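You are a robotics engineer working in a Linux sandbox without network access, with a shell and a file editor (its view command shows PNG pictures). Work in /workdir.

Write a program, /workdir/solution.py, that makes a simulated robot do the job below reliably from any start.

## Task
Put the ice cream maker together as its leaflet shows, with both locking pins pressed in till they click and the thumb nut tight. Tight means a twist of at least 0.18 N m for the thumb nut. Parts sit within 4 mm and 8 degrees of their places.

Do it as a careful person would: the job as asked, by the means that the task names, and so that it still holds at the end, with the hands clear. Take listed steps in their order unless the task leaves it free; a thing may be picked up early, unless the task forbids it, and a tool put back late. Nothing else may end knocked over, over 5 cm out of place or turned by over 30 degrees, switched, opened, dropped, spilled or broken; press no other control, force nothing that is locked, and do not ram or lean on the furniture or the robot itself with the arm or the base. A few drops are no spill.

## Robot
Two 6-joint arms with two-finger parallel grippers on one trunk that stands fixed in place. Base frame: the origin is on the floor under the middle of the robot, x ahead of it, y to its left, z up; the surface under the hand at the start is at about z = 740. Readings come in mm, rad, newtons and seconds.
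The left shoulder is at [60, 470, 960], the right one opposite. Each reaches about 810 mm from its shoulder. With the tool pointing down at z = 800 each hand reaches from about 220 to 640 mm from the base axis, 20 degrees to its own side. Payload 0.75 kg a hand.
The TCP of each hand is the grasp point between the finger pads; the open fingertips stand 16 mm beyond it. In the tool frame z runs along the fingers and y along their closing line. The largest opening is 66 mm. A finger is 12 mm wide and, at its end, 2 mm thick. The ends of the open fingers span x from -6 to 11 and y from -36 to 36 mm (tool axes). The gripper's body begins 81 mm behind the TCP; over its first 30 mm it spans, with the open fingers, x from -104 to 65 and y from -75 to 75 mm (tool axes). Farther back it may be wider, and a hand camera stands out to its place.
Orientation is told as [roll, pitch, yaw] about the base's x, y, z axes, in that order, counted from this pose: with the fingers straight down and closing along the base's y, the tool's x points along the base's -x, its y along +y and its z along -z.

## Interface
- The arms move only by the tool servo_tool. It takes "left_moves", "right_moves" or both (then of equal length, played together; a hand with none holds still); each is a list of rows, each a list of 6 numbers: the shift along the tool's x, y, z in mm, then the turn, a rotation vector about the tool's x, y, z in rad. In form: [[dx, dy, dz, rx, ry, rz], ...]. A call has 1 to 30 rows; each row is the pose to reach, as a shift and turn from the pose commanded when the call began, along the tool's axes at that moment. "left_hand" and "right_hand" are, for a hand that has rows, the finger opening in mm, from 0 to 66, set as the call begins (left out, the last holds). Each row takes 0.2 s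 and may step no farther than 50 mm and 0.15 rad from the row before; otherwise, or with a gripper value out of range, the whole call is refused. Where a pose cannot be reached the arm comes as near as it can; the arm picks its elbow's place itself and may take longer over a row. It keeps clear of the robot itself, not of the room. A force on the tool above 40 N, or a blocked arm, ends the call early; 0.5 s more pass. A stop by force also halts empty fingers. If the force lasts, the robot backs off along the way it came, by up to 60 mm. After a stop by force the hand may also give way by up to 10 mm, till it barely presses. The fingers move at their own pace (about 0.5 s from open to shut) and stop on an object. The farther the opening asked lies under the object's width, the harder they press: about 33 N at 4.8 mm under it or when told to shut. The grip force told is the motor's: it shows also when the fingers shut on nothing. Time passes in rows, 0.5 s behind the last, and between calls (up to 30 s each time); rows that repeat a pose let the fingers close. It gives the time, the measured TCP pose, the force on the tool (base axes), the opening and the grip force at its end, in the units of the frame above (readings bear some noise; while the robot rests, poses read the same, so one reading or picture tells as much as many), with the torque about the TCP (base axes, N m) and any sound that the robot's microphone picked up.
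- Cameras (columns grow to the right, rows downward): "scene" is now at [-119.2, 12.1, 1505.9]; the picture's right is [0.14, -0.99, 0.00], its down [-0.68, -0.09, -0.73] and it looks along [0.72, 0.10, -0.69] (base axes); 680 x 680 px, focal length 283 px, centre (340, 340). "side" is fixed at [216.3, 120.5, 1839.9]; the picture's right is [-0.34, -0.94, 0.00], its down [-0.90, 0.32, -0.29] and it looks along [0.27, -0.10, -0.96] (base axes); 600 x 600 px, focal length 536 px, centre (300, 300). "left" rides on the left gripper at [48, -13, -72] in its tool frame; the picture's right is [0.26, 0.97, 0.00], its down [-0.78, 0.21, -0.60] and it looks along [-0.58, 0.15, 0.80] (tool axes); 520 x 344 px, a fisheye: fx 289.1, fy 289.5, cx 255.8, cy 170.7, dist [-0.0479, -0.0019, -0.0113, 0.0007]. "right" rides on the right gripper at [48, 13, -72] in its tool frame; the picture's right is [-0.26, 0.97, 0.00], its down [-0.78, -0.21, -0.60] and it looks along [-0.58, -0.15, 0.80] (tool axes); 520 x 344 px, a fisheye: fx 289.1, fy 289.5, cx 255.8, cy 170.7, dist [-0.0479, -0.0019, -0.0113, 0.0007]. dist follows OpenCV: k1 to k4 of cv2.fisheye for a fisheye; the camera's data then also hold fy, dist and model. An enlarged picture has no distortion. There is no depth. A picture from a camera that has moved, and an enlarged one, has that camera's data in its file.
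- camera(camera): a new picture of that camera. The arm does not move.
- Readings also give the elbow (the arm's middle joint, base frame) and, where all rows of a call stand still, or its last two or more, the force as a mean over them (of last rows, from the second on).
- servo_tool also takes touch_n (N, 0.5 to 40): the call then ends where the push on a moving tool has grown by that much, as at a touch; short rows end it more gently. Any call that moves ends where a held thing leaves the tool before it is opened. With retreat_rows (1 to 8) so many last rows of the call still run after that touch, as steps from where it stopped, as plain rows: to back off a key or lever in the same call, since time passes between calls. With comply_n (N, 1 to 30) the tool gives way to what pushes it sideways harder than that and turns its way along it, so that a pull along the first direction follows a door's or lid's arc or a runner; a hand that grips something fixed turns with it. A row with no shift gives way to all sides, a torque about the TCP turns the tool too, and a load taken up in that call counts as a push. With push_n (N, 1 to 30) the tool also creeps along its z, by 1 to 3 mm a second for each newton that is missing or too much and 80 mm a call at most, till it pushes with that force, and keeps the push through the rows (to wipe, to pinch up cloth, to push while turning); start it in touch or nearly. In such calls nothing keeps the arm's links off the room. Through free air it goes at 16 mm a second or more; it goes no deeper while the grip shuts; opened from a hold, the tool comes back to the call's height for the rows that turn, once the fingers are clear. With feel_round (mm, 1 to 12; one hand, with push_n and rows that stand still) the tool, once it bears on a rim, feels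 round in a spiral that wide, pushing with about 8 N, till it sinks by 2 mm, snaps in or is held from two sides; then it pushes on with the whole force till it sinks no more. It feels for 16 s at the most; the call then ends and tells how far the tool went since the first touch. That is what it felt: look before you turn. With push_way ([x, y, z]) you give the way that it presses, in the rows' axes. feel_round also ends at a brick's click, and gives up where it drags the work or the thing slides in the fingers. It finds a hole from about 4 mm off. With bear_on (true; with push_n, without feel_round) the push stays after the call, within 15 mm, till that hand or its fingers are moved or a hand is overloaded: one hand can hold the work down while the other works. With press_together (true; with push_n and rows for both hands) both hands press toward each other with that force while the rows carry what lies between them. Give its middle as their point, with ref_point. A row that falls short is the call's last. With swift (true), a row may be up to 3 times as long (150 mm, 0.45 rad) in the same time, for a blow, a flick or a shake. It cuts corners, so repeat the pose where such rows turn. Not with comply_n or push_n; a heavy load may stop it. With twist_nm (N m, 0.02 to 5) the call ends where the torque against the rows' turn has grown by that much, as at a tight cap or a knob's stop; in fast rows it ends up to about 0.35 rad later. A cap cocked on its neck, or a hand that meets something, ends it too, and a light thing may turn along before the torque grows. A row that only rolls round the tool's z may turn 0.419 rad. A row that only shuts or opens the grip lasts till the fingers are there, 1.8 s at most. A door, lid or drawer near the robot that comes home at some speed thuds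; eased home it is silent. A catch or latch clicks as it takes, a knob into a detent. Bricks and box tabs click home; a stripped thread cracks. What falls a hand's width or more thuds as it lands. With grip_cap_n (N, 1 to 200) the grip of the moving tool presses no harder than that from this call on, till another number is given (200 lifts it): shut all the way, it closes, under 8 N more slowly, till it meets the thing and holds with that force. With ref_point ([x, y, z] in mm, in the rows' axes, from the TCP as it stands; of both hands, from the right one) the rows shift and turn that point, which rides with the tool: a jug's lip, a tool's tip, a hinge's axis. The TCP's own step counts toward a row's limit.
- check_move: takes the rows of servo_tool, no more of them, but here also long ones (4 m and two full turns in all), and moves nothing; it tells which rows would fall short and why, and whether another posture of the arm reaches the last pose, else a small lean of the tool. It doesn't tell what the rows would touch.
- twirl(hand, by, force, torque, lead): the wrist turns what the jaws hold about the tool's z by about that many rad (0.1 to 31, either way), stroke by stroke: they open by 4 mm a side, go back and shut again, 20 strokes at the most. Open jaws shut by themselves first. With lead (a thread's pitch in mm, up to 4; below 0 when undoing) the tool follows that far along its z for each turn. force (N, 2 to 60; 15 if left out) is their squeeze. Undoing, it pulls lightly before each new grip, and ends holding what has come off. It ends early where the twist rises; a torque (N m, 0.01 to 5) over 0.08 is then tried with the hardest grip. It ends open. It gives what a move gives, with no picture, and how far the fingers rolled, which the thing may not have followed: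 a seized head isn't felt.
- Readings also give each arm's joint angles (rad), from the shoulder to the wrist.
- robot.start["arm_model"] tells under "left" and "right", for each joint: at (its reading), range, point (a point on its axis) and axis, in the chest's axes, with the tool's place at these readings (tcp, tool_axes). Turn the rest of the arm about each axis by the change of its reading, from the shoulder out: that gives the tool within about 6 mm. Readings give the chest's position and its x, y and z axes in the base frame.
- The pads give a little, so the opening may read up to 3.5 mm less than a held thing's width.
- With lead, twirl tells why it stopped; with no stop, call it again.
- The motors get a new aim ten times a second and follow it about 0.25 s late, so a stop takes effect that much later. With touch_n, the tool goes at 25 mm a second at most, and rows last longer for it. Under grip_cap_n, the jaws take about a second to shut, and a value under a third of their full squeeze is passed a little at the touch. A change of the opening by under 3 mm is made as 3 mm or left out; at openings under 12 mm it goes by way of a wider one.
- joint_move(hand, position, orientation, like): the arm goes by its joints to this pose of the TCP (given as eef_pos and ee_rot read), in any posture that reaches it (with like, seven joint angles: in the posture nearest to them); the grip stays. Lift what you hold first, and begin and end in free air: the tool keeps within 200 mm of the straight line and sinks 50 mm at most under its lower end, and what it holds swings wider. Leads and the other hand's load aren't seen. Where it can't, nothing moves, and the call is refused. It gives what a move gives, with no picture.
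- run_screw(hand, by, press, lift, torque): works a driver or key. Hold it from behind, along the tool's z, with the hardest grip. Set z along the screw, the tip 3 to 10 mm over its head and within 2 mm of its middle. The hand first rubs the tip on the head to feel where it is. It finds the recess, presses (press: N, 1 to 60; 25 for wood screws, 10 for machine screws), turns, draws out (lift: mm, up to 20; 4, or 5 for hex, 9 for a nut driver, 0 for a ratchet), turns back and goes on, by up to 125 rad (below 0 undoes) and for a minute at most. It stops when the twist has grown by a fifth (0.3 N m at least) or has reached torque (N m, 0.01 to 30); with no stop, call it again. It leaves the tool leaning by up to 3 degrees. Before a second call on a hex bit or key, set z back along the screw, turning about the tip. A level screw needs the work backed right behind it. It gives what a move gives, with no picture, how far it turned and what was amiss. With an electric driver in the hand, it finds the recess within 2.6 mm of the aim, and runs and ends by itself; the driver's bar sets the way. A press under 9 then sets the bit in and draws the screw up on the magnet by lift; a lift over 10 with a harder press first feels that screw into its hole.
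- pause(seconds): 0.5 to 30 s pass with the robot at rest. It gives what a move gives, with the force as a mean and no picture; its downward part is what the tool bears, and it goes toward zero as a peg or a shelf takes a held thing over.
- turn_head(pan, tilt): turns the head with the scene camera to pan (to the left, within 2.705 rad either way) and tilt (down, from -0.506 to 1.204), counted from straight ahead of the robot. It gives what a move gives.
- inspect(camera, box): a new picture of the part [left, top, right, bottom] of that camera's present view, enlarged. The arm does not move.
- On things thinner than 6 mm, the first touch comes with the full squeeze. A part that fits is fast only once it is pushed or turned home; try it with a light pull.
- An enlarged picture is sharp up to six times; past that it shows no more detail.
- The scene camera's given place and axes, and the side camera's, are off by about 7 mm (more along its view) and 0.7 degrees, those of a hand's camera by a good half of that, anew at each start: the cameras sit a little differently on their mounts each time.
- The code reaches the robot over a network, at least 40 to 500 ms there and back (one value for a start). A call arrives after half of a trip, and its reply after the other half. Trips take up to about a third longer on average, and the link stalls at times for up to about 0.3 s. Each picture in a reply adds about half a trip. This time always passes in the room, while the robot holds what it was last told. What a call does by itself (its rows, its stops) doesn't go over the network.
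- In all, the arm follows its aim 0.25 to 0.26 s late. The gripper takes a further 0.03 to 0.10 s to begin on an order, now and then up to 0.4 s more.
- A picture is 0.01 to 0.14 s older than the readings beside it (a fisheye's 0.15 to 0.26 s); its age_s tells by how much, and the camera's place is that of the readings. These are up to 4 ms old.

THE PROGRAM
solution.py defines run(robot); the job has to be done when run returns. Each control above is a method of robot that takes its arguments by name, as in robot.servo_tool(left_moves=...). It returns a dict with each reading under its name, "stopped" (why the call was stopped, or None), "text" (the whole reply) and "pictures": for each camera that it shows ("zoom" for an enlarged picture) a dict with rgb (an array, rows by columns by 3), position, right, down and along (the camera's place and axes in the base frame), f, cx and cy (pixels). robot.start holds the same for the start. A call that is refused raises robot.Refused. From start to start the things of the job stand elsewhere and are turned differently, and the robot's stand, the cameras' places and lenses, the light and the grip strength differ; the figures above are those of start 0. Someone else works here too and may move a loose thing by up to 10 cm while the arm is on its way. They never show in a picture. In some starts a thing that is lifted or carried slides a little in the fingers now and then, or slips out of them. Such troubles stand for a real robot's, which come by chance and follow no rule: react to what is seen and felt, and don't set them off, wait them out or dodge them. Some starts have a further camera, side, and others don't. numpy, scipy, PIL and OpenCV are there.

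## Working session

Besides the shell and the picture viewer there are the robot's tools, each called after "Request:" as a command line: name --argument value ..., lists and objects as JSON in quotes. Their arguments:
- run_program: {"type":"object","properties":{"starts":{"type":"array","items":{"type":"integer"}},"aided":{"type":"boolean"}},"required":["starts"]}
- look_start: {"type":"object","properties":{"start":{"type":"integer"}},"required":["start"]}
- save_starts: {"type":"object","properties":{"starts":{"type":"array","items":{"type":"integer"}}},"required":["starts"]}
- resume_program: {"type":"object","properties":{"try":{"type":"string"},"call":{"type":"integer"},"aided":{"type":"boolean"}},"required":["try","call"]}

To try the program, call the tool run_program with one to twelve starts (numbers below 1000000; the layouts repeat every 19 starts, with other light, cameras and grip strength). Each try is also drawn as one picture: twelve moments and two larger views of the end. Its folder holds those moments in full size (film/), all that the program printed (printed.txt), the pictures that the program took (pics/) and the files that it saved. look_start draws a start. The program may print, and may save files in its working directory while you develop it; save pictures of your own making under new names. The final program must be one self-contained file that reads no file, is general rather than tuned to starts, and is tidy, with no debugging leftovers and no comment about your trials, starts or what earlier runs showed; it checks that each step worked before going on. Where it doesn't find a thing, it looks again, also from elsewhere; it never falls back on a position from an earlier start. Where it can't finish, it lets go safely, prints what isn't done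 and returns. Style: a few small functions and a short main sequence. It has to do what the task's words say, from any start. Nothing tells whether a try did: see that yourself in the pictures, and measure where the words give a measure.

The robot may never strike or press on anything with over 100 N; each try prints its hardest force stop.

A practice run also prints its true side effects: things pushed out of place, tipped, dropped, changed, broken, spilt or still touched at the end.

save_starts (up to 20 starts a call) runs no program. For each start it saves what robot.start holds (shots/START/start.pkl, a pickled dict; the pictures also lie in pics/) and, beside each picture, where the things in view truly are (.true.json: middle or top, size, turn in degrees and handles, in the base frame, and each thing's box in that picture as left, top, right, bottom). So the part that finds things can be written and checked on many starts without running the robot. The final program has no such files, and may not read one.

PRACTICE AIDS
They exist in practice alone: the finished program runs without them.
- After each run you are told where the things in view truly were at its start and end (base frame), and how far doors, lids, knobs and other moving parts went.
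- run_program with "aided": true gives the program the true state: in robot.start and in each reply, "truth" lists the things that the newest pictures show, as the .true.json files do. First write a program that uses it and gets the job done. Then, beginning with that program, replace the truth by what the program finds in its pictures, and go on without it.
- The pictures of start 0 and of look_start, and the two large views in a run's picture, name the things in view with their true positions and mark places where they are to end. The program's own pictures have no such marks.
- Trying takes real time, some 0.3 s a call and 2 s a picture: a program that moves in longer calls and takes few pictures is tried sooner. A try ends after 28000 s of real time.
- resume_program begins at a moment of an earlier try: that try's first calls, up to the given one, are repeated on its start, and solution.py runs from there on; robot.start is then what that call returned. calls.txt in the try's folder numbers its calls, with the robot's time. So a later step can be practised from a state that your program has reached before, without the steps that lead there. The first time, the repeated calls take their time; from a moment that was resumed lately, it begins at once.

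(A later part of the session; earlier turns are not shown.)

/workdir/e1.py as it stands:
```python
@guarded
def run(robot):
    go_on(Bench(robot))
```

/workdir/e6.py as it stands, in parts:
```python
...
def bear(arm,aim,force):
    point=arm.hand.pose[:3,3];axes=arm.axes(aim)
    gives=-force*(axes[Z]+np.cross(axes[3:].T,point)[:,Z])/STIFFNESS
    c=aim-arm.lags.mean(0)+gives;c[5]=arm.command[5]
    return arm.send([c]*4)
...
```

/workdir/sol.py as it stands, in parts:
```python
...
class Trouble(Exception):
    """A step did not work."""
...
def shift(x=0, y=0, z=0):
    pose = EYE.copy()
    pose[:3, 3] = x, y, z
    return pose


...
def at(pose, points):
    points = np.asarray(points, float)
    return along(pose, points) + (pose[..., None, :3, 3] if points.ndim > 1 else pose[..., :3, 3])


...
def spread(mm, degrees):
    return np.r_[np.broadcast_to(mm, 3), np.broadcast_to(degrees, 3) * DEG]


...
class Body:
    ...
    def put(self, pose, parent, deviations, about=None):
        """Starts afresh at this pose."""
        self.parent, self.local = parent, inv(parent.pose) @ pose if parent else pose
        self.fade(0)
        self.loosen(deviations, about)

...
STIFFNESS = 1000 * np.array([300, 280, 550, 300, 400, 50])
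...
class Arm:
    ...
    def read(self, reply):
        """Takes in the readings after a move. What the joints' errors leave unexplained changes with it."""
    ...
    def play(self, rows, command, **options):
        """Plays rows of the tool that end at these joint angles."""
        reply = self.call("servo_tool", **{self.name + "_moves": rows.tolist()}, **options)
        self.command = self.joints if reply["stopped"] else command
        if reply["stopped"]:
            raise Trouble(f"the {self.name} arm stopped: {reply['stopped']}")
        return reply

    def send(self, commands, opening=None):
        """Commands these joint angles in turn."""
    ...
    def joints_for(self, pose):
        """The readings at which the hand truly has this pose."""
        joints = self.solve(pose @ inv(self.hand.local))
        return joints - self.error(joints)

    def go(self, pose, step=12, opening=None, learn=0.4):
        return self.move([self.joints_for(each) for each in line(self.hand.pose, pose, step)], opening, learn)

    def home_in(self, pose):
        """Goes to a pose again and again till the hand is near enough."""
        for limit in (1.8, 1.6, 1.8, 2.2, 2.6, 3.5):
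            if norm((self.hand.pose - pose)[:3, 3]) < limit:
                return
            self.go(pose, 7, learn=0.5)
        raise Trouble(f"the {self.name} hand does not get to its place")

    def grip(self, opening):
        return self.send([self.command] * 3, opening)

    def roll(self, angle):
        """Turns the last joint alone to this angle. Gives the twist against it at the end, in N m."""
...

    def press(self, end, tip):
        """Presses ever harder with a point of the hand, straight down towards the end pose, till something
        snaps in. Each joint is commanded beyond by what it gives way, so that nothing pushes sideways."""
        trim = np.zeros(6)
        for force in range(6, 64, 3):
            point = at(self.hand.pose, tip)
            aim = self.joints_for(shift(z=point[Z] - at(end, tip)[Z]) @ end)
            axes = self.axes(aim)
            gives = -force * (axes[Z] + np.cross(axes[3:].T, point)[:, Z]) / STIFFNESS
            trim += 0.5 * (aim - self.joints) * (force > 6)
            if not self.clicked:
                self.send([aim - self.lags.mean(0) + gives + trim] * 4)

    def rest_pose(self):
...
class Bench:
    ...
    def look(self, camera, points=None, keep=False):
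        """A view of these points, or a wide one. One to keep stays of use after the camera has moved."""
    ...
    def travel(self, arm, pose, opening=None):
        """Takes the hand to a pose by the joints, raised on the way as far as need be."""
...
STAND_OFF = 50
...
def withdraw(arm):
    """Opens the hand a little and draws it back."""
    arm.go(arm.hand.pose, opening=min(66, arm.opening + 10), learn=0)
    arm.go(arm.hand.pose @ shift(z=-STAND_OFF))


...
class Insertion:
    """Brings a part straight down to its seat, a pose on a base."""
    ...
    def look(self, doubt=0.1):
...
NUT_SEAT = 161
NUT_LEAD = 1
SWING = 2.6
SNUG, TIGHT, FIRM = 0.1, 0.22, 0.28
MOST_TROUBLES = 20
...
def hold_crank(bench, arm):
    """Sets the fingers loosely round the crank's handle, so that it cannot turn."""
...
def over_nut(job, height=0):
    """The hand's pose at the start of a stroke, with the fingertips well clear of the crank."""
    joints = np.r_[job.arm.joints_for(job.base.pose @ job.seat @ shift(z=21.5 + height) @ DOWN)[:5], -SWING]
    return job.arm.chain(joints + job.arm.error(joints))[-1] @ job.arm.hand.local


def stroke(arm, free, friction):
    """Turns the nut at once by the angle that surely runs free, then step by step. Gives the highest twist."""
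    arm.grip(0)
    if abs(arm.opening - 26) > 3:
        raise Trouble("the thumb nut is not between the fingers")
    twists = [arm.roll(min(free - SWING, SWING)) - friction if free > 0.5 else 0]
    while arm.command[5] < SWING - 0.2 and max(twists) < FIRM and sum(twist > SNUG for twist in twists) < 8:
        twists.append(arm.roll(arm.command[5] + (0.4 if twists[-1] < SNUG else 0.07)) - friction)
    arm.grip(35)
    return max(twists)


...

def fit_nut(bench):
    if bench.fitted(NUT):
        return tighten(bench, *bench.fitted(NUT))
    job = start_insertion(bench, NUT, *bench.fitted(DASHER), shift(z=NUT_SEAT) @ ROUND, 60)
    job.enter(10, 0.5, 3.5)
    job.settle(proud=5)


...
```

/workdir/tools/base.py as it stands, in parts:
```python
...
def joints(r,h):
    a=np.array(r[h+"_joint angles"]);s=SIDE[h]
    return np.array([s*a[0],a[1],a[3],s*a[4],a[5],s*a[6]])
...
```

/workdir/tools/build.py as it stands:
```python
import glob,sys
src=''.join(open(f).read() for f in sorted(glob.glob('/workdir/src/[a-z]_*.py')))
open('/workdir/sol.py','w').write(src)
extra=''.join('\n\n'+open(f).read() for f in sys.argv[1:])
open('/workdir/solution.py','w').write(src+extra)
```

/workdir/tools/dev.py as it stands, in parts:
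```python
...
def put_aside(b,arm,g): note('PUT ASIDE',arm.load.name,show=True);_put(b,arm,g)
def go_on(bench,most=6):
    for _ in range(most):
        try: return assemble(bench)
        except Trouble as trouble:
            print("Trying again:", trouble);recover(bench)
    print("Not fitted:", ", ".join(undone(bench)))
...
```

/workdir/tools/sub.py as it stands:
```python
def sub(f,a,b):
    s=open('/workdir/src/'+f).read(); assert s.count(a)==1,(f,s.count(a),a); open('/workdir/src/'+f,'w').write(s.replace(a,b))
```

```bash
cd /workdir && cat src/a_geometry.py src/b_shapes.py src/c_pictures.py
```

```text
"""Puts the ice cream maker together.

Parts are found by fitting their shapes to the edges in enlarged pictures. One Kalman filter holds
the poses of all parts and the errors of the arms and cameras. Lengths are in mm, angles in rad,
poses are 4 x 4 matrices, and a small change of pose is a shift followed by a rotation vector.
"""
import contextlib
import itertools

import cv2
import numpy as np
from numpy.linalg import inv, norm
from scipy.spatial.transform import Rotation

X, Y, Z = range(3)
DEG = np.pi / 180
EYE = np.eye(4)
TABLE = 740
rng = np.random.default_rng(1)


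class Trouble(Exception):
    """A step did not work."""


# ---------------------------------------------------------------- geometry

def exp(change):
    change = np.asarray(change, float)
    pose = np.tile(EYE, change.shape[:-1] + (1, 1))
    turns = Rotation.from_rotvec(change[..., 3:].reshape(-1, 3))
    pose[..., :3, :3] = turns.as_matrix().reshape(change.shape[:-1] + (3, 3))
    pose[..., :3, 3] = change[..., :3]
    return pose


def log(pose):
    return np.r_[pose[:3, 3], Rotation.from_matrix(pose[:3, :3]).as_rotvec()]


def shift(x=0, y=0, z=0):
    pose = EYE.copy()
    pose[:3, 3] = x, y, z
    return pose


def turn(axis, angle):
    pose = np.tile(EYE, np.shape(angle) + (1, 1))
    i, j = (axis + 1) % 3, (axis + 2) % 3
    pose[..., i, i] = pose[..., j, j] = np.cos(angle)
    pose[..., j, i], pose[..., i, j] = np.sin(angle), -np.sin(angle)
    return pose


def along(pose, vectors):
    return vectors @ np.swapaxes(pose[..., :3, :3], -1, -2)


def at(pose, points):
    points = np.asarray(points, float)
    return along(pose, points) + (pose[..., None, :3, 3] if points.ndim > 1 else pose[..., :3, 3])


def unit(vectors):
    return vectors / (norm(vectors, axis=-1, keepdims=True) + 1e-12)


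def adjoint(pose):
    """Takes a small change from a pose's own axes to those it is given in."""
    R = pose[:3, :3]
    return np.block([[R, np.cross(pose[:3, 3], R.T).T], [0 * R, R]])


def spread(mm, degrees):
    return np.r_[np.broadcast_to(mm, 3), np.broadcast_to(degrees, 3) * DEG]


def circle(count):
    return np.arange(count) * 2 * np.pi / count


def around(point, radius):
    return np.asarray(point) + radius * np.r_[np.eye(3), -np.eye(3)]


def heading_of(pose):
    return np.arctan2(pose[Y, X], pose[X, X])


def apart(pose, other):
    """The distance between poses, seen from above."""
    return norm((pose - other)[..., :2, 3], axis=-1)


# ---------------------------------------------------------------- shapes

EDGE_STEP = 0.7
CUBE = np.array(list(itertools.product((0, 1), repeat=3)))


def edge(points, tangents, face_a, face_b, radius=0):
    """Rows of point, tangent, the normals of the two faces that meet there, and rounding radius."""
    columns = np.broadcast_arrays(points, tangents, face_a, face_b)
    return np.c_[np.hstack(columns), np.full(len(points), radius)]


def straight_edge(start, end, *faces):
    count = int(norm(end - start) / EDGE_STEP) + 1
    return edge(np.linspace(start, end, count + 2)[1:-1], unit(end - start), *faces)


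def ring(radius, z, count, centre=(0, 0)):
    angles = circle(count)
    return np.c_[radius * np.cos(angles), radius * np.sin(angles), np.full(count, z)] + [*centre, 0]


class Solid:
    """The space behind some planes, and within an upright cylinder if given, less a hole."""

    def __init__(self, planes, skin, edges, disc=None, rounding=0):
        self.planes, self.skin, self.edges = np.array(planes, float), skin, edges
        self.disc, self.rounding, self.hole = disc, rounding, None

    def distance(self, points):
        gap = (points @ self.planes[:, :3].T - self.planes[:, 3]).max(-1)
        if self.disc:
            gap = np.maximum(gap, norm(points[..., :2] - self.disc[:2], axis=-1) - self.disc[2])
        return np.maximum(gap, -self.hole.distance(points)) if self.hole else gap

    def span(self, eye, rays, grow):
        rate = rays @ self.planes[:, :3].T + 1e-12
        cut = (self.planes[:, 3] + grow - self.planes[:, :3] @ eye) / rate
        enter, leave = np.where(rate < 0, cut, 0).max(1), np.where(rate > 0, cut, 1).min(1)
        if self.disc:
            off, length = eye[:2] - self.disc[:2], (rays[:, :2] ** 2).sum(1) + 1e-12
            middle = -rays[:, :2] @ off / length
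            half = np.sqrt(np.maximum(middle ** 2 - (off @ off - (self.disc[2] + grow) ** 2) / length, 0))
            enter, leave = np.maximum(enter, middle - half), np.minimum(leave, middle + half)
        return np.maximum(enter, 0), np.minimum(leave, 1)

    def hides(self, eye, points):
        enter, leave = self.span(eye, points - eye, -0.2 - 0.42 * self.rounding)
        if not self.hole:
            return enter < leave
        hole_enter, hole_leave = self.hole.span(eye, points - eye, 0.2)
        return (enter < leave) & ((hole_enter > enter) | (hole_leave < leave))


def hexahedron(corners, lines="btv", rounding=0, grain=10):
    """A solid from 8 corners in CUBE's order; lines picks its bottom, top and vertical edges."""
    corners, planes, edges = np.array(corners, float), {}, []
    for axis, side in itertools.product(range(3), (0, 1)):
        face = corners[CUBE[:, axis] == side]
        normal = unit(np.cross(face[3] - face[0], face[2] - face[1]))
        normal *= np.sign(normal @ (face.mean(0) - corners.mean(0)))
        planes[axis, side] = np.r_[normal, (face @ normal).max() + rounding]
    for (i, a), (j, b) in itertools.combinations(planes, 2):
        if i != j and ("bt"[b] if j == Z else "v") in lines:
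            ends = corners[(CUBE[:, i] == a) & (CUBE[:, j] == b)]
            edges.append(straight_edge(*ends, planes[i, a][:3], planes[j, b][:3], rounding))
    steps = [np.linspace(0, 1, 2 + int(norm(corners[k] - corners[0]) / grain)) for k in (4, 2, 1)]
    lattice = np.array([p for p in itertools.product(*steps) if min(p) == 0 or max(p) == 1])
    skin = np.where(CUBE, lattice[:, None], 1 - lattice[:, None]).prod(2) @ corners
    skin += rounding * np.sign(skin - corners.mean(0)) * ((lattice == 0) | (lattice == 1))
    return Solid(list(planes.values()), skin, edges, rounding=rounding)


def block(low, high, pose=EYE, lines="btv", rounding=0, grain=10):
    corners = np.where(CUBE, np.subtract(high, rounding), np.add(low, rounding))
    return hexahedron(at(pose, corners), lines, rounding, grain)


def tube(radius, bottom, top, centre=(0, 0), lines="btv"):
    """An upright cylinder; "s" in lines is a smooth top edge, which shows only as an outline."""
    edges, up = [], np.eye(3)[Z]
    out = ring(1, 0, int(2 * np.pi * radius / EDGE_STEP))
    for key, z, face, rounding in (("b", bottom, -up, 0), ("t", top, up, 0), ("s", top, up, 0.01)):
        if key in lines:
            edges.append(edge(radius * out + [*centre, z], np.cross(up, out), out, face, rounding))
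    for side in ring(1, 0, 4) if "v" in lines else ():
        edges.append(straight_edge(np.r_[centre, bottom], np.r_[centre, top], side, np.cross(up, side), radius))
    levels = np.linspace(bottom, top, 2 + int((top - bottom) / 15))
    skin = np.vstack([ring(radius, z, 8 + int(radius / 2), centre) for z in levels])
    return Solid([[0, 0, -1, -bottom], [0, 0, 1, top]], skin, edges, (*centre, radius))


def hollow(solid, hole):
    """Cuts an upright hole through a solid."""
    solid.hole, solid.edges = hole, solid.edges + hole.edges
    hole.planes[abs(hole.planes[:, Z]) > 0.9, 3] += 1000
    return solid


def pipe(radius, bore, bottom, top, centre=(0, 0), lines="btv"):
    return hollow(tube(radius, bottom, top, centre, lines), tube(bore, bottom, top, centre, "t"))


def well(x, y, wall, bottom, top, pose=EYE, lines="t"):
    return hollow(block([-x - wall, -y - wall, bottom], [x + wall, y + wall, top], pose, lines),
                  block([-x, -y, bottom], [x, y, top], pose, "t"))


class Shape:
    """Some solids, and for each of their colours some spots within them that show it."""

    def __init__(self, solids, **spots):
        self.solids, self.spots = solids, spots
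        self.skin = np.vstack([solid.skin for solid in solids])
        self.edges = np.vstack([np.zeros((0, 13))] + [rows for solid in solids for rows in solid.edges])
        self.rank = np.arange(len(self.edges)) * 0.618034 % 1
        self.low, self.high = self.skin.min(0), self.skin.max(0)
        self.middle, self.radius = (self.low + self.high) / 2, norm(self.high - self.low) / 2

    def distance(self, points):
        return np.min([solid.distance(points) for solid in self.solids], 0)

    def hides(self, eye, points):
        hidden = np.zeros(len(points), bool)
        near = norm(np.cross(unit(points - eye), self.middle - eye), axis=1) < self.radius
        if near.any():
            hidden[near] = np.any([solid.hides(eye, points[near]) for solid in self.solids], 0)
        return hidden


FLOOR, SEAT, HOLE_X, TRAY_FLOOR = 14, 148.3, 100, 6
ENDS = turn(Z, circle(2))
POCKETS = turn(Z, circle(4) + np.pi / 4) @ shift(56) @ turn(Z, np.pi / 2)

TUB = Shape(
    [pipe(88.6, 81.8, 0, 125.5, lines="t"), pipe(40.4, 38.8, FLOOR, 43.5, lines="t"),
     hollow(tube(89.2, 96, 106.5, lines="bt"), tube(85, 0, 1, lines=""))]
    + [well(24.2, 11.3, 3.1, FLOOR, 85.2, pocket) for pocket in POCKETS]
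    + [hollow(block([86.9, -23.1, 102], [112.5, 23.1, SEAT], end), tube(4.6, 0, SEAT, at(end, [HOLE_X, 0, 0])[:2], "t"))
       for end in ENDS]
    + [hexahedron(at(end, [[(86.9, 112.5)[i], side * (inner[k], 23.1)[j], levels[k]] for i, j, k in CUBE]), lines)
       for end in ENDS for side in (-1, 1)
       for inner, levels, lines in (((18.2, 18.2), (SEAT, 153), "v"), ((18.2, 21), (153, 156), "tv"))],
    red=[[x, y, 140] for x in (-100, 100) for y in (-13, 13)])
PACK = Shape([block([-23, -10, 0], [23, 10, 125], rounding=4.8)],
             blue=[[x, 0, z] for x in (-17, 17) for z in (10, 45, 80, 115)])
CAN = Shape([pipe(36, 33.65, 0, 114.6)], grey=ring(22, 114, 6))
DASHER = Shape(
    [tube(5.95, 0, 149.4, lines="tv"), block([-3.9, -3.9, 149.4], [3.9, 3.9, 159.4], lines="tv"),
     tube(2.6, 159.4, 171, lines="tv"), block([-1.9, -24, 41], [1.9, 24, 55])]
    + [block([x, -1.9, 14], [x + 9, 1.9, 84.5], lines="v") for x in (-32, 23)]
    + [block([-32, -1.9, z], [32, 1.9, z + height], turn(Z, yaw))
       for z, height in ((0, 14), (84.5, 12)) for yaw in (0, np.pi / 2)],
    steel=[*ring(25, 91, 4), [-27, 0, 60], [27, 0, 60], [0, 0, 120], [0, 0, 160]])
LID = Shape([pipe(38.2, 7, 5.5, 8.6, lines="bt"), pipe(15, 7, 8.6, 22), pipe(33, 7, 0, 5.5, lines="")],
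            grey=ring(28, 8, 6))
BAR = Shape(
    [hollow(block([a, -17.4, 0], [b, 17.4, 11.7], lines=""), tube(radius, 0, 11.7, (x, 0), "t"))
     for a, b, x, radius in ((-111.8, -30, -HOLE_X, 4.8), (-30, 30, 0, 6.3), (30, 111.8, HOLE_X, 4.8))]
    + [hollow(block([-111.8, -17.4, 0], [111.8, 17.4, 11.7]), block([-110, -16, 0], [110, 16, 1], lines="")),
       pipe(16.9, 6.3, 11.7, 18)],
    red=[[x, y, 8] for x in (-85, -45, 45, 85) for y in (-10, 10)])
PIN = Shape([tube(3, 0, 1, lines="b"), tube(4, 1, 26.1, lines="bv"), tube(10.4, 26.1, 39, lines="bsv"),
             tube(7.7, 39, 42, lines="t")], black=ring(5, 34, 4), steel=[[0, 0, 8], [0, 0, 18]])
CRANK = Shape(
    [hollow(block([-10.4, -9.7, 0], [68.3, 9.7, 11.6]), block([-4.3, -4.3, 0], [4.3, 4.3, 11.6], lines="t")),
     tube(11.2, 16, 52, (57.4, 0), "v"), tube(8, 52, 58, (57.4, 0), "t")],
    red=[[x, 0, 8] for x in (10, 22, 34)])
NUT = Shape([pipe(13.4, 3.4, 8, 17), pipe(8, 3.4, 0, 8, lines="")], brass=ring(8, 15, 5))
TRAY = [well(126, 126, 4, 0, 11), block([-126, -126, 0], [126, 126, TRAY_FLOOR], lines="", grain=130)]
RACKS = np.array([shift(84.5, y, TRAY_FLOOR) for y in (-90, -30, 30, 90)])
PACK_TRAY = Shape(
    TRAY + [well(24.2, 11.2, 3, 0, 24.8, rack, "tv") for rack in RACKS]
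    + [pipe(9.8, 4.5, 6, 29.7, (-5.5, y), "tv") for y in (0, 70)]
    + [block([-115.5, y - 3.8, 6], [-55.5, y + 3.8, 15.6], lines="t") for y in (-70, 70)])
CAN_TRAY = Shape(TRAY + [pipe(38.5, 33.2, 6, 25, (65.3, -59.7), "tv")])


def taper(levels, side, lines, grain):
    """A stretch of finger between two cross-sections, each z, x from, x to, y from, y to."""
    corners = [[levels[k][1 + i], side * levels[k][3 + j], levels[k][0]] for i, j, k in CUBE]
    return hexahedron(corners, lines, grain=grain)


TIP, KNUCKLE, ROOT = (16, -0.7, 9.1, 0, 2), (-30, -17.9, 18.4, 4.85, 22), (-56, -28, 31, 7.6, 29)
FINGERS = [Shape([taper((KNUCKLE, TIP), side, "tv", 6), taper((ROOT, KNUCKLE), side, "", 14),
                  taper(((-75, -21, 21, 0, 29), ROOT), side, "", 20)]) for side in (-1, 1)]
PALM = Shape([block([-35, -75, -100], [20, 75, -75], lines="", grain=14),
              block([-104, -25, -135], [-35, 25, -88], lines="", grain=16),
              block([20, -35, -100], [65, 35, -78], lines="", grain=16),
              block([38, -24, -82], [60, 24, -64], lines="", grain=24), tube(42, -235, -100, lines="")])
FOREARM = Shape([block([-35, -35, -300], [35, 35, 0], lines="", grain=36)])


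# ---------------------------------------------------------------- pictures

DIRECTIONS = 12


def ramp(value, start, end):
    return np.clip((value - start) / (end - start), 0, 1)


def peaks(image, width):
    """By how much things up to this many pixels wide stand out."""
    return cv2.morphologyEx(image, cv2.MORPH_TOPHAT, np.ones((width, width)))


def colour_maps(rgb):
    r, g, b = np.moveaxis(cv2.GaussianBlur(rgb.astype(np.float32) + 5, (0, 0), 1), 2, 0)
    return {"blue": ramp(b / r, 1.2, 1.6),
            "red": ramp(g / r, 0.66, 0.54) * ramp(b / g, 0.6, 0.8),
            "grey": ramp(b / r, 0.68, 0.82) * ramp(b / r, 1.6, 1.35),
            "black": ramp(r, 110, 80) * ramp(b / r, 0.6, 0.8) * ramp(g / r, 1.45, 1.25),
            "steel": ramp(peaks(np.minimum(b / r, 0.85), 25), 0.08, 0.22),
            "brass": ramp(peaks(-np.minimum(b / g, 0.7), 51), 0.08, 0.18) * ramp(b / g, 0.6, 0.5)}


def edge_distances(image):
    """For each direction, how far each pixel is from an edge that faces that way."""
    dx, dy = (cv2.Sobel(image, cv2.CV_32F, *order) / 8 for order in ((1, 0), (0, 1)))
    facing = np.arctan2(2 * (dx * dy).sum(2), (dx * dx - dy * dy).sum(2)) / 2
    strength = 1000 * np.sqrt((dx * dx + dy * dy).sum(2))
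    edges = cv2.Canny(*[(strength * f(facing)).astype(np.int16) for f in (np.cos, np.sin)], 130, 260, L2gradient=True)
    others = [(edges == 0) | (np.cos(2 * facing - angle) < np.cos(32 * DEG)) for angle in circle(DIRECTIONS)]
    return np.array([cv2.distanceTransform(other.astype(np.uint8), cv2.DIST_L2, 3) for other in others])


def given_pose(picture):
    pose = shift(*picture["position"])
    axes = np.transpose([picture["right"], picture["down"], picture["along"]])
    pose[:3, :3] = Rotation.from_matrix(axes).as_matrix()
    return pose


def outline(edges, poses):
    """Edge points and tangents as a camera sees them at these poses, and which face the camera."""
    point, tangent, face_a, face_b, radius = np.split(edges, [3, 6, 9, 12], 1)
    eye = inv(poses)[..., :3, 3]
    front_a, front_b = (eye @ face.T > (point * face).sum(1) for face in (face_a, face_b))
    rounded = radius[:, 0] > 0
    out = np.cross(tangent[rounded], eye[..., None, :] - point[rounded])
    near = np.minimum(radius[rounded] / norm(out, axis=-1, keepdims=True), 1)
    out, toward = unit(out), unit(np.cross(out, tangent[rounded]))
    out *= np.sign((out * (face_a + face_b)[rounded]).sum(-1, keepdims=True))
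    points = at(poses, point)
    points[..., rounded, :] += along(poses, (out * np.sqrt(1 - near ** 2) + toward * near) * radius[rounded])
    return points, along(poses, tangent), np.where(rounded, front_a != front_b, front_a | front_b)


def climb(score, poses, steps, rounds=6):
    """The best pose that a random search finds, from these poses on; steps draws changes."""
    for k in range(rounds):
        best = poses[np.argsort(-score(poses, 0.7 ** k))[:max(4, len(poses) // 30)]]
        changes = exp(steps(20 * len(best)) * 0.75 ** k)
        poses = np.concatenate([best, np.repeat(best, 20, 0) @ changes])
    scores = score(poses, 0.7 ** rounds)
    return poses[scores.argmax()], scores.max()


class View:
    """An enlarged picture. Points and poses in its methods are in the camera's own axes."""

    def __init__(self, picture, camera):
        self.camera, self.rgb = camera, picture["rgb"]
        self.focus, self.centre = picture["f"], np.array([picture["cx"], picture["cy"]]) - 0.5
        self.size = np.array(self.rgb.shape[1::-1])
        self.image = cv2.GaussianBlur(np.sqrt(self.rgb.astype(np.float32) + 4), (0, 0), 1)
        self.distances, self.blockers = edge_distances(self.image), []

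    @property
    def pose(self):
        return self.camera.pose

    def pixels(self, points):
        """Where points show, and whether that is within the picture."""
        pixels = points[..., :2] / np.maximum(points[..., 2:], 1) * self.focus + self.centre
        clipped = np.clip(pixels, 3, self.size - 4)
        return clipped, (clipped == pixels).all(-1) & (points[..., Z] > 15)

    def directions(self, points, tangents):
        depth = np.maximum(points[..., 2:], 1)
        return (tangents[..., :2] - points[..., :2] / depth * tangents[..., 2:]) * self.focus / depth

    def hidden(self, points, blockers):
        hidden = np.zeros(len(points), bool)
        for shape, pose in blockers:
            hidden |= shape.hides(inv(pose)[:3, 3], at(inv(pose), points))
        return hidden

    def visible_edges(self, shape, pose, blockers, most):
        """Edge rows that show, about 5 pixels apart or else thinned to the given number."""
        points, tangents, shown = outline(shape.edges, pose)
        crowding = shape.rank / (norm(self.directions(points, tangents), axis=1) * EDGE_STEP / 5 + 1e-9)
        rows = np.flatnonzero(shown & (crowding < 1) & self.pixels(points)[1])
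        rows = rows[np.argsort(crowding[rows])][:4 * most]
        points = points[rows]
        hidden = self.hidden(points, [(shape, pose)]) | self.hidden(points - 3 * unit(points), blockers)
        return shape.edges[rows[~hidden][:most]]

    def agreement(self, edges, poses, blur):
        """How well each edge point lies on an edge of the picture, whether it shows, and where."""
        points, tangents, shown = outline(edges, poses)
        pixels, inside = self.pixels(points)
        way = self.directions(points, tangents)
        facing = np.rint(np.arctan2(way[..., 0], -way[..., 1]) * DIRECTIONS / np.pi).astype(int) % DIRECTIONS
        column, row = np.moveaxis(np.rint(pixels).astype(int), -1, 0)
        return 1 / (1 + (self.distances[facing, row, column] / blur) ** 2), shown & inside, points

    def nearest_edges(self, pixels, normals, reach):
        """The offset along each normal to the likeliest edge, and a weight for it."""
        offsets = np.arange(-2 * np.ceil(reach) - 2, 2 * np.ceil(reach) + 3)
        profile = 0
        for side in (-2, 0, 2):
            grid = (pixels + side * normals[:, ::-1] * [-1, 1])[:, None] + offsets[:, None] * normals[:, None]
            profile += cv2.remap(self.image, grid.astype(np.float32), None, cv2.INTER_LINEAR, None, cv2.BORDER_REPLICATE)
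        slope, offsets = norm(profile[:, 2:] - profile[:, :-2], axis=2) / 6, offsets[2:-2]
        before, here, after = slope[:, :-2], slope[:, 1:-1], slope[:, 2:]
        weights = ((here >= before) & (here > after)) * here ** 2 / (here ** 2 + 0.2 ** 2)
        best = np.arange(len(pixels)), np.argmax(weights * np.exp(-0.5 * (offsets / reach) ** 2), 1)
        bend = np.minimum((before - 2 * here + after)[best], -1e-6)
        return offsets[best[1]] + np.clip(0.5 * (before - after)[best] / bend, -0.5, 0.5), weights[best]

    def search(self, edges, pose, cover):
        """The pose, likely under this covariance, at which the edges agree best with the picture."""
        def draw(count):
            return rng.multivariate_normal(np.zeros(6), cover, count, method="eigh", check_valid="ignore")

        def score(poses, scale):
            agree, shown, _ = self.agreement(edges, poses, max(1.5, blur * scale))
            changes = inv(pose) @ poses
            changes = np.c_[changes[:, :3, 3], Rotation.from_matrix(changes[:, :3, :3]).as_rotvec()]
            return (agree * shown).mean(1) - 0.006 * (changes @ sureness * changes).sum(1)

        sureness = inv(cover)
        scatter = self.pixels(at(pose @ exp(draw(30)), edges[:, :3]))[0].std(0).mean()
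        blur, count = np.clip(scatter / 3, 1.5, 8), int(np.clip(300 * scatter, 300, 4000))
        return climb(score, pose @ exp(1.3 * draw(count)), lambda n: 0.4 * draw(n))[0]

    def fit(self, shape, expected, cover, blockers):
        """A shape's pose near the expected one: pose, information matrix and vector, and quality.

        The quality is the share of its edge points that lie on edges; None if too few would show.
        """
        edges = self.visible_edges(shape, expected, blockers, 120)
        if len(edges) < 20:
            return expected, None, None, None
        pose = self.search(edges, expected, cover)
        for reach in (3, 2, 1.5, 1.5, 1.2):
            edges = self.visible_edges(shape, pose, blockers, 400) if reach >= 2 else edges
            if len(edges) < 15:
                return expected, None, None, 0
            points, tangents, _ = outline(edges, pose)
            normals = unit(self.directions(points, tangents))[:, ::-1] * [-1, 1]
            offsets, found = self.nearest_edges(self.pixels(points)[0], normals, reach)
            pull = np.c_[normals, -(normals * points[:, :2]).sum(1) / points[:, Z]] * self.focus / points[:, 2:]
            slopes = np.c_[pull, np.cross(points, pull)] @ adjoint(pose)
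            weights = found / (1 + (offsets / reach) ** 2) ** 2 / (0.6 + len(edges) / 150)
            matrix, vector, last = slopes.T * weights @ slopes, slopes.T @ (weights * offsets), pose
            pose = pose @ exp(np.linalg.solve(matrix + inv(cover), vector + inv(cover) @ log(inv(pose) @ expected)))
        tolerance = max(1.2, 0.3 * self.focus / norm(pose[:3, 3]))
        return last, matrix, vector, np.mean((found > 0.25) & (abs(offsets) < tolerance))
```

```bash
cd /workdir && ls runs | tail -30; grep -E "^\[[0-9 ]+\] S " runs/034*/log.txt | cut -c1-150 | head -120; grep -E "roll" runs/034*/log.txt | cut -c1-120 | tail -70
```

```text
028_start118
028_start119
028_start120
028_start121
028_start122
028_start123
028_start124
028_start125
029_start126
029_start127
029_start128
029_start129
029_start130
029_start131
029_start132
031_start133
031_start134
031_start136
031_start137
031_start141
031_start144
031_start146
031_start147
031_start148
031_start149
031_start150
031_start151
032_start133
033_start133
034_start133
[14 1407 113] S held ['ice cream tub', 'ice pack', 'cream can', 'cream can lid', 'cross bar', 'hand crank', 'locking pin', 'thumb nut', 'cream can tra
[26 1434 245] S stroke 0 twist 0.04 z 938.2 ['ice cream tub', 'ice pack', 'cream can', 'cream can lid', 'cross bar', 'hand crank', 'locking pin', 'thu
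[29 1438 282] S open ['ice cream tub', 'ice pack', 'cream can', 'cream can lid', 'cross bar', 'hand crank', 'locking pin', 'thumb nut', 'cream can tra
[37 1457 407] S stroke 1 twist 0.00 z 936.7 ['ice cream tub', 'ice pack', 'cream can', 'cream can lid', 'cross bar', 'hand crank', 'locking pin', 'thu
[40 1462 442] S open ['ice cream tub', 'ice pack', 'cream can', 'cream can lid', 'cross bar', 'hand crank', 'locking pin', 'thumb nut', 'cream can tra
[47 1479 561] S stroke 2 twist 0.09 z 937.3 ['ice cream tub', 'ice pack', 'cream can', 'cream can lid', 'cross bar', 'hand crank', 'locking pin', 'thu
[50 1484 604] S open ['ice cream tub', 'ice pack', 'cream can', 'cream can lid', 'cross bar', 'hand crank', 'locking pin', 'thumb nut', 'cream can tra
[57 1501 736] S stroke 3 twist 0.08 z 936.6 ['ice cream tub', 'ice pack', 'cream can', 'cream can lid', 'cross bar', 'hand crank', 'locking pin', 'thu
[60 1506 786] S open ['ice cream tub', 'ice pack', 'cream can', 'cream can lid', 'cross bar', 'hand crank', 'locking pin', 'thumb nut', 'cream can tra
[68 1524 968] S stroke 4 twist 0.05 z 937.7 ['ice cream tub', 'ice pack', 'cream can', 'cream can lid', 'cross bar', 'hand crank', 'locking pin', 'thu
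[71 1529 1014] S open ['ice cream tub', 'ice pack', 'cream can', 'cream can lid', 'cross bar', 'hand crank', 'locking pin', 'thumb nut', 'cream can tr
[86 1557 1300] S at 2.4 twist 0.02 z 937.1 w 25.4 ['ice cream tub', 'ice pack', 'cream can', 'cream can lid', 'cross bar', 'hand crank', 'locking pin'
[89 1562 1332] S open ['ice cream tub', 'ice pack', 'cream can', 'cream can lid', 'cross bar', 'hand crank', 'locking pin', 'thumb nut', 'cream can tr
[103 1588 1529] S at 0.9 twist 0.11 z 937.6 w 25.1 ['ice cream tub', 'ice pack', 'cream can', 'cream can lid', 'cross bar', 'hand crank', 'locking pin
[108 1596 1611] S at 2.9 twist 0.08 z 936.8 w 25.1 ['ice cream tub', 'ice pack', 'cream can', 'cream can lid', 'cross bar', 'hand crank', 'locking pin
[111 1601 1652] S open ['ice cream tub', 'ice pack', 'cream can', 'cream can lid', 'cross bar', 'hand crank', 'locking pin', 'thumb nut', 'cream can t
[119 1617 1776] S at -1.1 twist 0.10 z 939.3 w 25.7 ['ice cream tub', 'ice pack', 'cream can', 'cream can lid', 'cross bar', 'hand crank', 'locking pi
[121 1619 1809] S at -0.6 twist 0.15 z 939.2 w 25.4 ['ice cream tub', 'ice pack', 'cream can', 'cream can lid', 'cross bar', 'hand crank', 'locking pi
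[123 1622 1836] S at -0.5 twist 0.15 z 939.1 w 25.4 ['ice cream tub', 'ice pack', 'cream can', 'cream can lid', 'cross bar', 'hand crank', 'locking pi
[125 1624 1863] S at -0.3 twist 0.20 z 939.1 w 25.4 ['ice cream tub', 'ice pack', 'cream can', 'cream can lid', 'cross bar', 'hand crank', 'locking pi
[127 1626 1889] S at -0.2 twist 0.21 z 939.0 w 25.4 ['ice cream tub', 'ice pack', 'cream can', 'cream can lid', 'cross bar', 'hand crank', 'locking pi
[129 1628 1915] S at -0.0 twist 0.21 z 939.0 w 25.4 ['ice cream tub', 'ice pack', 'cream can', 'cream can lid', 'cross bar', 'hand crank', 'locking pi
[131 1630 1943] S at 0.1 twist 0.26 z 938.9 w 25.4 ['ice cream tub', 'ice pack', 'cream can', 'cream can lid', 'cross bar', 'hand crank', 'locking pin
[133 1633 1966] S at 0.3 twist 0.29 z 938.9 w 25.4 ['ice cream tub', 'ice pack', 'cream can', 'cream can lid', 'cross bar', 'hand crank', 'locking pin
[135 1635 1991] S at 0.4 twist 0.29 z 938.9 w 25.4 ['ice cream tub', 'ice pack', 'cream can', 'cream can lid', 'cross bar', 'hand crank', 'locking pin
[138 1640 2036] S open ['ice cream tub', 'ice pack', 'cream can', 'cream can lid', 'cross bar', 'hand crank', 'locking pin', 'thumb nut', 'cream can t
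[146 1654 2133] S at -2.5 twist 0.31 z 941.3 w 26.1 ['ice cream tub', 'ice pack', 'cream can', 'cream can lid', 'cross bar', 'hand crank', 'locking pi
[148 1657 2163] S at -2.3 twist 0.34 z 941.2 w 26.1 ['ice cream tub', 'ice pack', 'cream can', 'cream can lid', 'cross bar', 'hand crank', 'locking pi
[150 1659 2194] S at -2.2 twist 0.34 z 941.1 w 26.4 ['ice cream tub', 'ice pack', 'cream can', 'cream can lid', 'cross bar', 'hand crank', 'locking pi
[152 1661 2223] S at -2.0 twist 0.28 z 940.8 w 26.1 ['ice cream tub', 'ice pack', 'cream can', 'cream can lid', 'cross bar', 'hand crank', 'locking pi
[154 1664 2255] S at -1.9 twist 0.13 z 939.9 w 25.4 ['ice cream tub', 'ice pack', 'cream can', 'cream can lid', 'cross bar', 'hand crank', 'locking pi
[156 1666 2291] S at -1.7 twist 0.33 z 939.7 w 25.4 ['ice cream tub', 'ice pack', 'cream can', 'cream can lid', 'cross bar', 'hand crank', 'locking pi
[158 1668 2328] S at -1.6 twist 0.41 z 939.8 w 25.4 ['ice cream tub', 'ice pack', 'cream can', 'cream can lid', 'cross bar', 'hand crank', 'locking pi
[160 1670 2370] S at -1.4 twist 0.46 z 939.7 w 25.4 ['ice cream tub', 'ice pack', 'cream can', 'cream can lid', 'cross bar', 'hand crank', 'locking pi
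[163 1675 2431] S open ['ice cream tub', 'ice pack', 'cream can', 'cream can lid', 'cross bar', 'hand crank', 'locking pin', 'thumb nut', 'cream can t
[168 1683 2527] S at -2.5 twist 0.41 z 940.1 w 26.1 ['ice cream tub', 'ice pack', 'cream can', 'cream can lid', 'cross bar', 'hand crank', 'locking pi
[170 1685 2560] S at -2.3 twist 0.37 z 939.6 w 26.4 ['ice cream tub', 'ice pack', 'cream can', 'cream can lid', 'cross bar', 'hand crank', 'locking pi
[172 1687 2589] S at -2.2 twist 0.22 z 939.0 w 26.1 ['ice cream tub', 'ice pack', 'cream can', 'cream can lid', 'cross bar', 'hand crank', 'locking pi
[174 1689 2619] S at -2.0 twist 0.21 z 937.9 w 25.4 ['ice cream tub', 'ice pack', 'cream can', 'cream can lid', 'cross bar', 'hand crank', 'locking pi
[176 1692 2658] S at -1.9 twist 0.41 z 937.6 w 25.4 ['ice cream tub', 'ice pack', 'cream can', 'cream can lid', 'cross bar', 'hand crank', 'locking pi
[178 1694 2699] S at -1.7 twist 0.49 z 937.6 w 25.4 ['ice cream tub', 'ice pack', 'cream can', 'cream can lid', 'cross bar', 'hand crank', 'locking pi
[181 1698 2753] S open ['ice cream tub', 'ice pack', 'cream can', 'cream can lid', 'cross bar', 'hand crank', 'locking pin', 'thumb nut', 'cream can t
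[191 1714 2874] S at -2.5 twist 0.12 z 938.8 w 25.1 ['ice cream tub', 'ice pack', 'cream can', 'cream can lid', 'cross bar', 'hand crank', 'locking pi
[193 1716 2907] S at -2.3 twist 0.51 z 937.7 w 25.1 ['ice cream tub', 'ice pack', 'cream can', 'cream can lid', 'cross bar', 'hand crank', 'locking pi
[196 1722 2952] S open ['ice cream tub', 'ice pack', 'cream can', 'cream can lid', 'cross bar', 'hand crank', 'locking pin', 'thumb nut', 'cream can t
[202 1730 3031] S at -2.3 twist 0.44 z 937.2 w 25.1 ['ice cream tub', 'ice pack', 'cream can', 'cream can lid', 'cross bar', 'hand crank', 'locking pi
[205 1735 3082] S open ['ice cream tub', 'ice pack', 'cream can', 'cream can lid', 'cross bar', 'hand crank', 'locking pin', 'thumb nut', 'cream can t
[209 1743 3133] S end ['ice cream tub', 'ice pack', 'cream can', 'cream can lid', 'cross bar', 'hand crank', 'locking pin', 'thumb nut', 'cream can tr
[18 1419 137]   roll -2.60 0.03 -2.60 36.30 [312.   20.1 941.5]
[25 1434 239]   roll 2.60 0.04 2.59 25.10 [315.2  20.2 938.2]
[31 1445 305]   roll -2.60 -0.03 -2.59 35.30 [313.1  18.6 939.4]
[36 1457 402]   roll 2.60 0.00 2.60 25.70 [312.2  20.6 936.7]
[42 1469 466]   roll -2.60 -0.06 -2.59 35.00 [312.8  20.8 939.1]
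[46 1479 555]   roll 2.60 0.09 2.60 26.40 [313.9  20.6 937.3]
[52 1491 629]   roll -2.60 -0.04 -2.59 35.30 [313.5  20.  938.4]
[56 1501 730]   roll 2.60 0.08 2.59 25.10 [314.7  19.9 936.6]
[62 1513 844]   roll -2.60 -0.04 -2.60 35.30 [313.7  20.5 938.1]
[67 1524 962]   roll 2.60 0.05 2.60 25.10 [313.4  20.8 937.7]
[73 1536 1074]   roll -2.60 -0.06 -2.59 35.30 [313.9  20.6 938.8]
[76 1541 1123]   roll -2.10 0.03 -2.11 26.10 [313.4  20.4 938.8]
[77 1543 1143]   roll -1.60 0.06 -1.61 26.10 [313.5  20.2 938.7]
[78 1545 1161]   roll -1.10 0.08 -1.10 26.10 [313.4  20.3 938.7]
[79 1547 1179]   roll -0.60 0.04 -0.60 26.10 [313.4  20.4 938.6]
[80 1548 1199]   roll -0.10 0.06 -0.11 26.10 [313.7  20.4 938.4]
[81 1550 1218]   roll 0.40 0.05 0.39 26.10 [313.8  20.6 938.2]
[82 1552 1237]   roll 0.90 -0.03 0.90 25.70 [314.1  20.5 937.9]
[83 1554 1256]   roll 1.40 -0.03 1.40 25.70 [314.3  20.4 937.5]
[84 1556 1275]   roll 1.90 0.06 1.89 25.40 [314.2  20.3 937.2]
[85 1557 1293]   roll 2.40 0.02 2.40 25.40 [314.   20.2 937.1]
[91 1568 1354]   roll -2.60 -0.03 -2.59 35.30 [314.4  20.5 938.4]
[96 1577 1413]   roll -2.10 0.07 -2.11 25.10 [313.2  20.7 938.4]
[97 1579 1430]   roll -1.60 0.01 -1.61 25.10 [313.   20.6 938.2]
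[98 1581 1449]   roll -1.10 0.09 -1.11 25.10 [313.   20.6 938.1]
[99 1582 1467]   roll -0.60 0.07 -0.61 25.10 [312.9  20.6 938.1]
[100 1584 1485]   roll -0.10 0.03 -0.11 25.10 [312.8  20.9 938. ]
[101 1586 1505]   roll 0.40 0.04 0.39 25.10 [313.1  20.9 937.8]
[102 1588 1524]   roll 0.90 0.11 0.89 25.10 [313.2  20.9 937.6]
[104 1590 1551]   roll 1.40 0.06 1.39 25.10 [313.3  20.7 937.2]
[105 1592 1570]   roll 1.90 0.05 1.89 25.10 [313.2  20.6 937.1]
[106 1594 1588]   roll 2.40 0.04 2.40 25.10 [312.9  20.6 937. ]
[107 1596 1606]   roll 2.90 0.08 2.89 25.10 [313.2  20.4 936.8]
[113 1608 1679]   roll -2.60 -0.03 -2.60 35.00 [312.8  20.1 939.8]
[116 1613 1729]   roll -2.10 0.06 -2.11 25.70 [313.2  19.6 939.6]
[117 1615 1749]   roll -1.60 0.07 -1.61 25.70 [313.   19.5 939.5]
[118 1617 1769]   roll -1.10 0.10 -1.11 25.70 [313.1  19.5 939.3]
[120 1619 1802]   roll -0.60 0.15 -0.61 25.40 [312.9  19.7 939.2]
[122 1622 1829]   roll -0.45 0.15 -0.46 25.40 [313.   19.8 939.1]
[124 1624 1857]   roll -0.30 0.20 -0.31 25.40 [312.9  19.9 939.1]
[126 1626 1883]   roll -0.15 0.21 -0.16 25.40 [312.8  19.9 939. ]
[128 1628 1910]   roll -0.00 0.21 -0.02 25.40 [312.8  19.9 939. ]
[130 1630 1936]   roll 0.15 0.26 0.13 25.40 [312.9  19.9 938.9]
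[132 1633 1960]   roll 0.30 0.29 0.28 25.40 [312.9  19.9 938.9]
[134 1635 1985]   roll 0.45 0.29 0.43 25.40 [313.1  19.9 938.9]
[140 1646 2058]   roll -2.60 -0.04 -2.60 35.30 [313.2  19.1 940.7]
[145 1654 2125]   roll -2.45 0.31 -2.48 26.10 [312.9  20.9 941.3]
[147 1657 2156]   roll -2.30 0.34 -2.32 26.10 [313.   20.8 941.2]
[149 1659 2187]   roll -2.15 0.34 -2.18 26.40 [313.1  20.9 941.1]
[151 1661 2216]   roll -2.00 0.28 -2.02 26.10 [313.7  20.9 940.8]
[153 1664 2246]   roll -1.85 0.13 -1.86 25.40 [313.8  21.5 939.9]
[155 1666 2282]   roll -1.70 0.33 -1.73 25.40 [314.1  21.3 939.7]
[157 1668 2319]   roll -1.55 0.41 -1.58 25.40 [314.4  20.8 939.8]
[159 1670 2359]   roll -1.40 0.46 -1.43 25.40 [314.5  20.6 939.7]
[164 1678 2460]   roll -2.60 -0.03 -2.59 35.30 [313.8  20.6 940.6]
[167 1683 2518]   roll -2.45 0.41 -2.47 26.10 [312.4  20.3 940.1]
[169 1685 2554]   roll -2.30 0.37 -2.32 26.40 [312.8  21.3 939.6]
[171 1687 2581]   roll -2.15 0.22 -2.17 26.10 [313.8  21.7 939. ]
[173 1689 2612]   roll -2.00 0.21 -2.01 25.40 [313.9  21.8 937.9]
[175 1692 2649]   roll -1.85 0.41 -1.88 25.40 [314.4  21.4 937.6]
[177 1694 2690]   roll -1.70 0.49 -1.73 25.40 [314.8  21.2 937.6]
[182 1700 2767]   roll -2.60 -0.01 -2.59 35.30 [314.   20.8 941.8]
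[190 1714 2866]   roll -2.45 0.12 -2.46 25.10 [312.4  20.9 938.8]
[192 1716 2900]   roll -2.30 0.51 -2.33 25.10 [311.9  19.5 937.7]
[197 1724 2960]   roll -2.60 -0.02 -2.60 35.30 [311.8  21.1 939.2]
[200 1729 3003]   roll -2.45 0.03 -2.45 25.40 [311.8  21.2 937.9]
[201 1730 3024]   roll -2.30 0.44 -2.33 25.10 [311.4  20.2 937.2]
```

```bash
cd /workdir && cat > /tmp/ed.py <<'EOF'
import sys; sys.path.insert(0,'tools')
from sub import sub
sub('src/e_arm.py','''    def press(self, end, tip):
        """Presses ever harder with a point of the hand, straight down towards the end pose, till something
        snaps in. Each joint is commanded beyond by what it gives way, so that nothing pushes sideways."""
        trim = np.zeros(6)
        for force in range(6, 64, 3):
            point = at(self.hand.pose, tip)
            aim = self.joints_for(shift(z=point[Z] - at(end, tip)[Z]) @ end)
            axes = self.axes(aim)
            gives = -force * (axes[Z] + np.cross(axes[3:].T, point)[:, Z]) / STIFFNESS
            trim += 0.5 * (aim - self.joints) * (force > 6)
            if not self.clicked:
                self.send([aim - self.lags.mean(0) + gives + trim] * 4)
''','''    def bear(self, joints, force, tip=(0, 0, 0)):
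        """Bears straight down with a point of the hand. Each joint is commanded beyond its angle
        by what it gives way, so that nothing pushes sideways."""
        axes = self.axes(joints)
        gives = -force * (axes[Z] + np.cross(axes[3:].T, at(self.hand.pose, tip))[:, Z]) / STIFFNESS
        self.send([joints - self.lags.mean(0) + gives] * 4)

    def press(self, end, tip):
        """Bears down ever harder towards the end pose, till something snaps in."""
        trim = np.zeros(6)
        for force in range(6, 64, 3):
            aim = self.joints_for(shift(z=at(self.hand.pose - end, tip)[Z]) @ end)
            trim += 0.5 * (aim - self.joints) * (force > 6)
            if not self.clicked:
                self.bear(aim + trim, force, tip)
''')
s=open('src/h_job.py').read()
a=s.index('def stroke(');b=s.index('def fit_nut(')
s=s[:a]+'''def tight(twists):
    return sum(twist > TIGHT for twist in twists)


def stroke(arm, free, friction):
    """Turns the nut at once by the angle that surely runs free, then step by step, and gives the twists met.
    Bearing down on the nut keeps the dasher from turning within the crank's play."""
    arm.grip(0)
    if abs(arm.opening - 26) > 3:
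        raise Trouble("the thumb nut is not between the fingers")
    place = arm.joints
    arm.bear(place, 24)
    twists = [arm.roll(min(free - SWING, SWING)) - friction if free > 0.5 else 0]
    while arm.command[5] < SWING - 0.2 and max(twists) < FIRM and tight(twists) < 3:
        twists.append(arm.roll(min(arm.command[5] + (0.45 if twists[-1] < SNUG else 0.2), SWING)) - friction)
    arm.bear(np.r_[place[:5], arm.joints[5]], 0)
    arm.grip(35)
    return twists


def tighten(bench, nut):
    """Screws the nut down till it has met the twist that is asked for again and again."""
    arm, holder = bench.arms
    hold_crank(bench, holder)
    job = Insertion(bench, arm, nut, nut.parent, nut.parent.pose @ shift(z=NUT_SEAT))
    bench.travel(arm, over_nut(job, 50), 35)
    job.look()
    friction = np.mean([arm.roll(angle - SWING) for angle in (0.4, 0.8, 1.2, 1.6)])
    free, twists = (job.height - 2.5) * 2 * np.pi / NUT_LEAD, []
    arm.roll(-SWING)
    for height in (25, 12, 5):
        arm.go(over_nut(job, height), 8, learn=0.7)
    for turned in 2 * SWING * np.arange(14):
        if tight(twists) < 5:
            arm.roll(-SWING)
            arm.home_in(over_nut(job))
            twists += stroke(arm, free - turned, friction)
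    arm.go(arm.hand.pose @ shift(z=-STAND_OFF))
    withdraw(holder)
    nut.put(job.base.pose @ job.seat, job.base, spread([0.5, 0.5, 2], 1))
    job.look()
    if tight(twists) < 3 or job.height > 2:
        raise Trouble("the thumb nut is not tight")
    bench.locked.append(nut)


'''+s[b:]
s=s.replace('SNUG, TIGHT, FIRM = 0.1, 0.22, 0.28','SNUG, TIGHT, FIRM = 0.1, 0.24, 0.42')
open('src/h_job.py','w').write(s)
EOF
python3 /tmp/ed.py && sed -i 's/def go_on(bench,most=6)/def go_on(bench,most=8)/' tools/dev.py && python3 tools/build.py tools/dev.py e1.py && python3 -c "import solution" && python3 -m pyflakes sol.py; grep -n "def at" -A3 src/a_geometry.py
```

```text
59:def at(pose, points):
60-    points = np.asarray(points, float)
61-    return along(pose, points) + (pose[..., None, :3, 3] if points.ndim > 1 else pose[..., :3, 3])
62-
Traceback (most recent call last):
  File "/tmp/ed.py", line 3, in <module>
    sub('src/e_arm.py','''    def press(self, end, tip):
    ~~~^^^^^^^^^^^^^^^^^^^^^^^^^^^^^^^^^^^^^^^^^^^^^^^^^
            """Presses ever harder with a point of the hand, straight down towards the end pose, till something
            ^^^^^^^^^^^^^^^^^^^^^^^^^^^^^^^^^^^^^^^^^^^^^^^^^^^^^^^^^^^^^^^^^^^^^^^^^^^^^^^^^^^^^^^^^^^^^^^^^^^
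    ...<24 lines>...
                    self.bear(aim + trim, force, tip)
                    ^^^^^^^^^^^^^^^^^^^^^^^^^^^^^^^^^
    ''')
    ^^^^
  File "/workdir/tools/sub.py", line 2, in sub
    s=open('/workdir/src/'+f).read(); assert s.count(a)==1,(f,s.count(a),a); open('/workdir/src/'+f,'w').write(s.replace(a,b))
      ~~~~^^^^^^^^^^^^^^^^^^^
FileNotFoundError: [Errno 2] No such file or directory: '/workdir/src/src/e_arm.py'
```

```bash
cd /workdir && sed -i "s#sub('src/e_arm.py'#sub('e_arm.py'#" /tmp/ed.py && python3 /tmp/ed.py && sed -i 's/def go_on(bench,most=6)/def go_on(bench,most=8)/' tools/dev.py && python3 tools/build.py tools/dev.py e1.py && (cd /tmp && python3 -c "import sys;sys.path.insert(0,'/workdir');import solution"); python3 -m pyflakes sol.py; grep -n "ease_crank" src/*.py
```

```text
python3.13: No module named pyflakes
```

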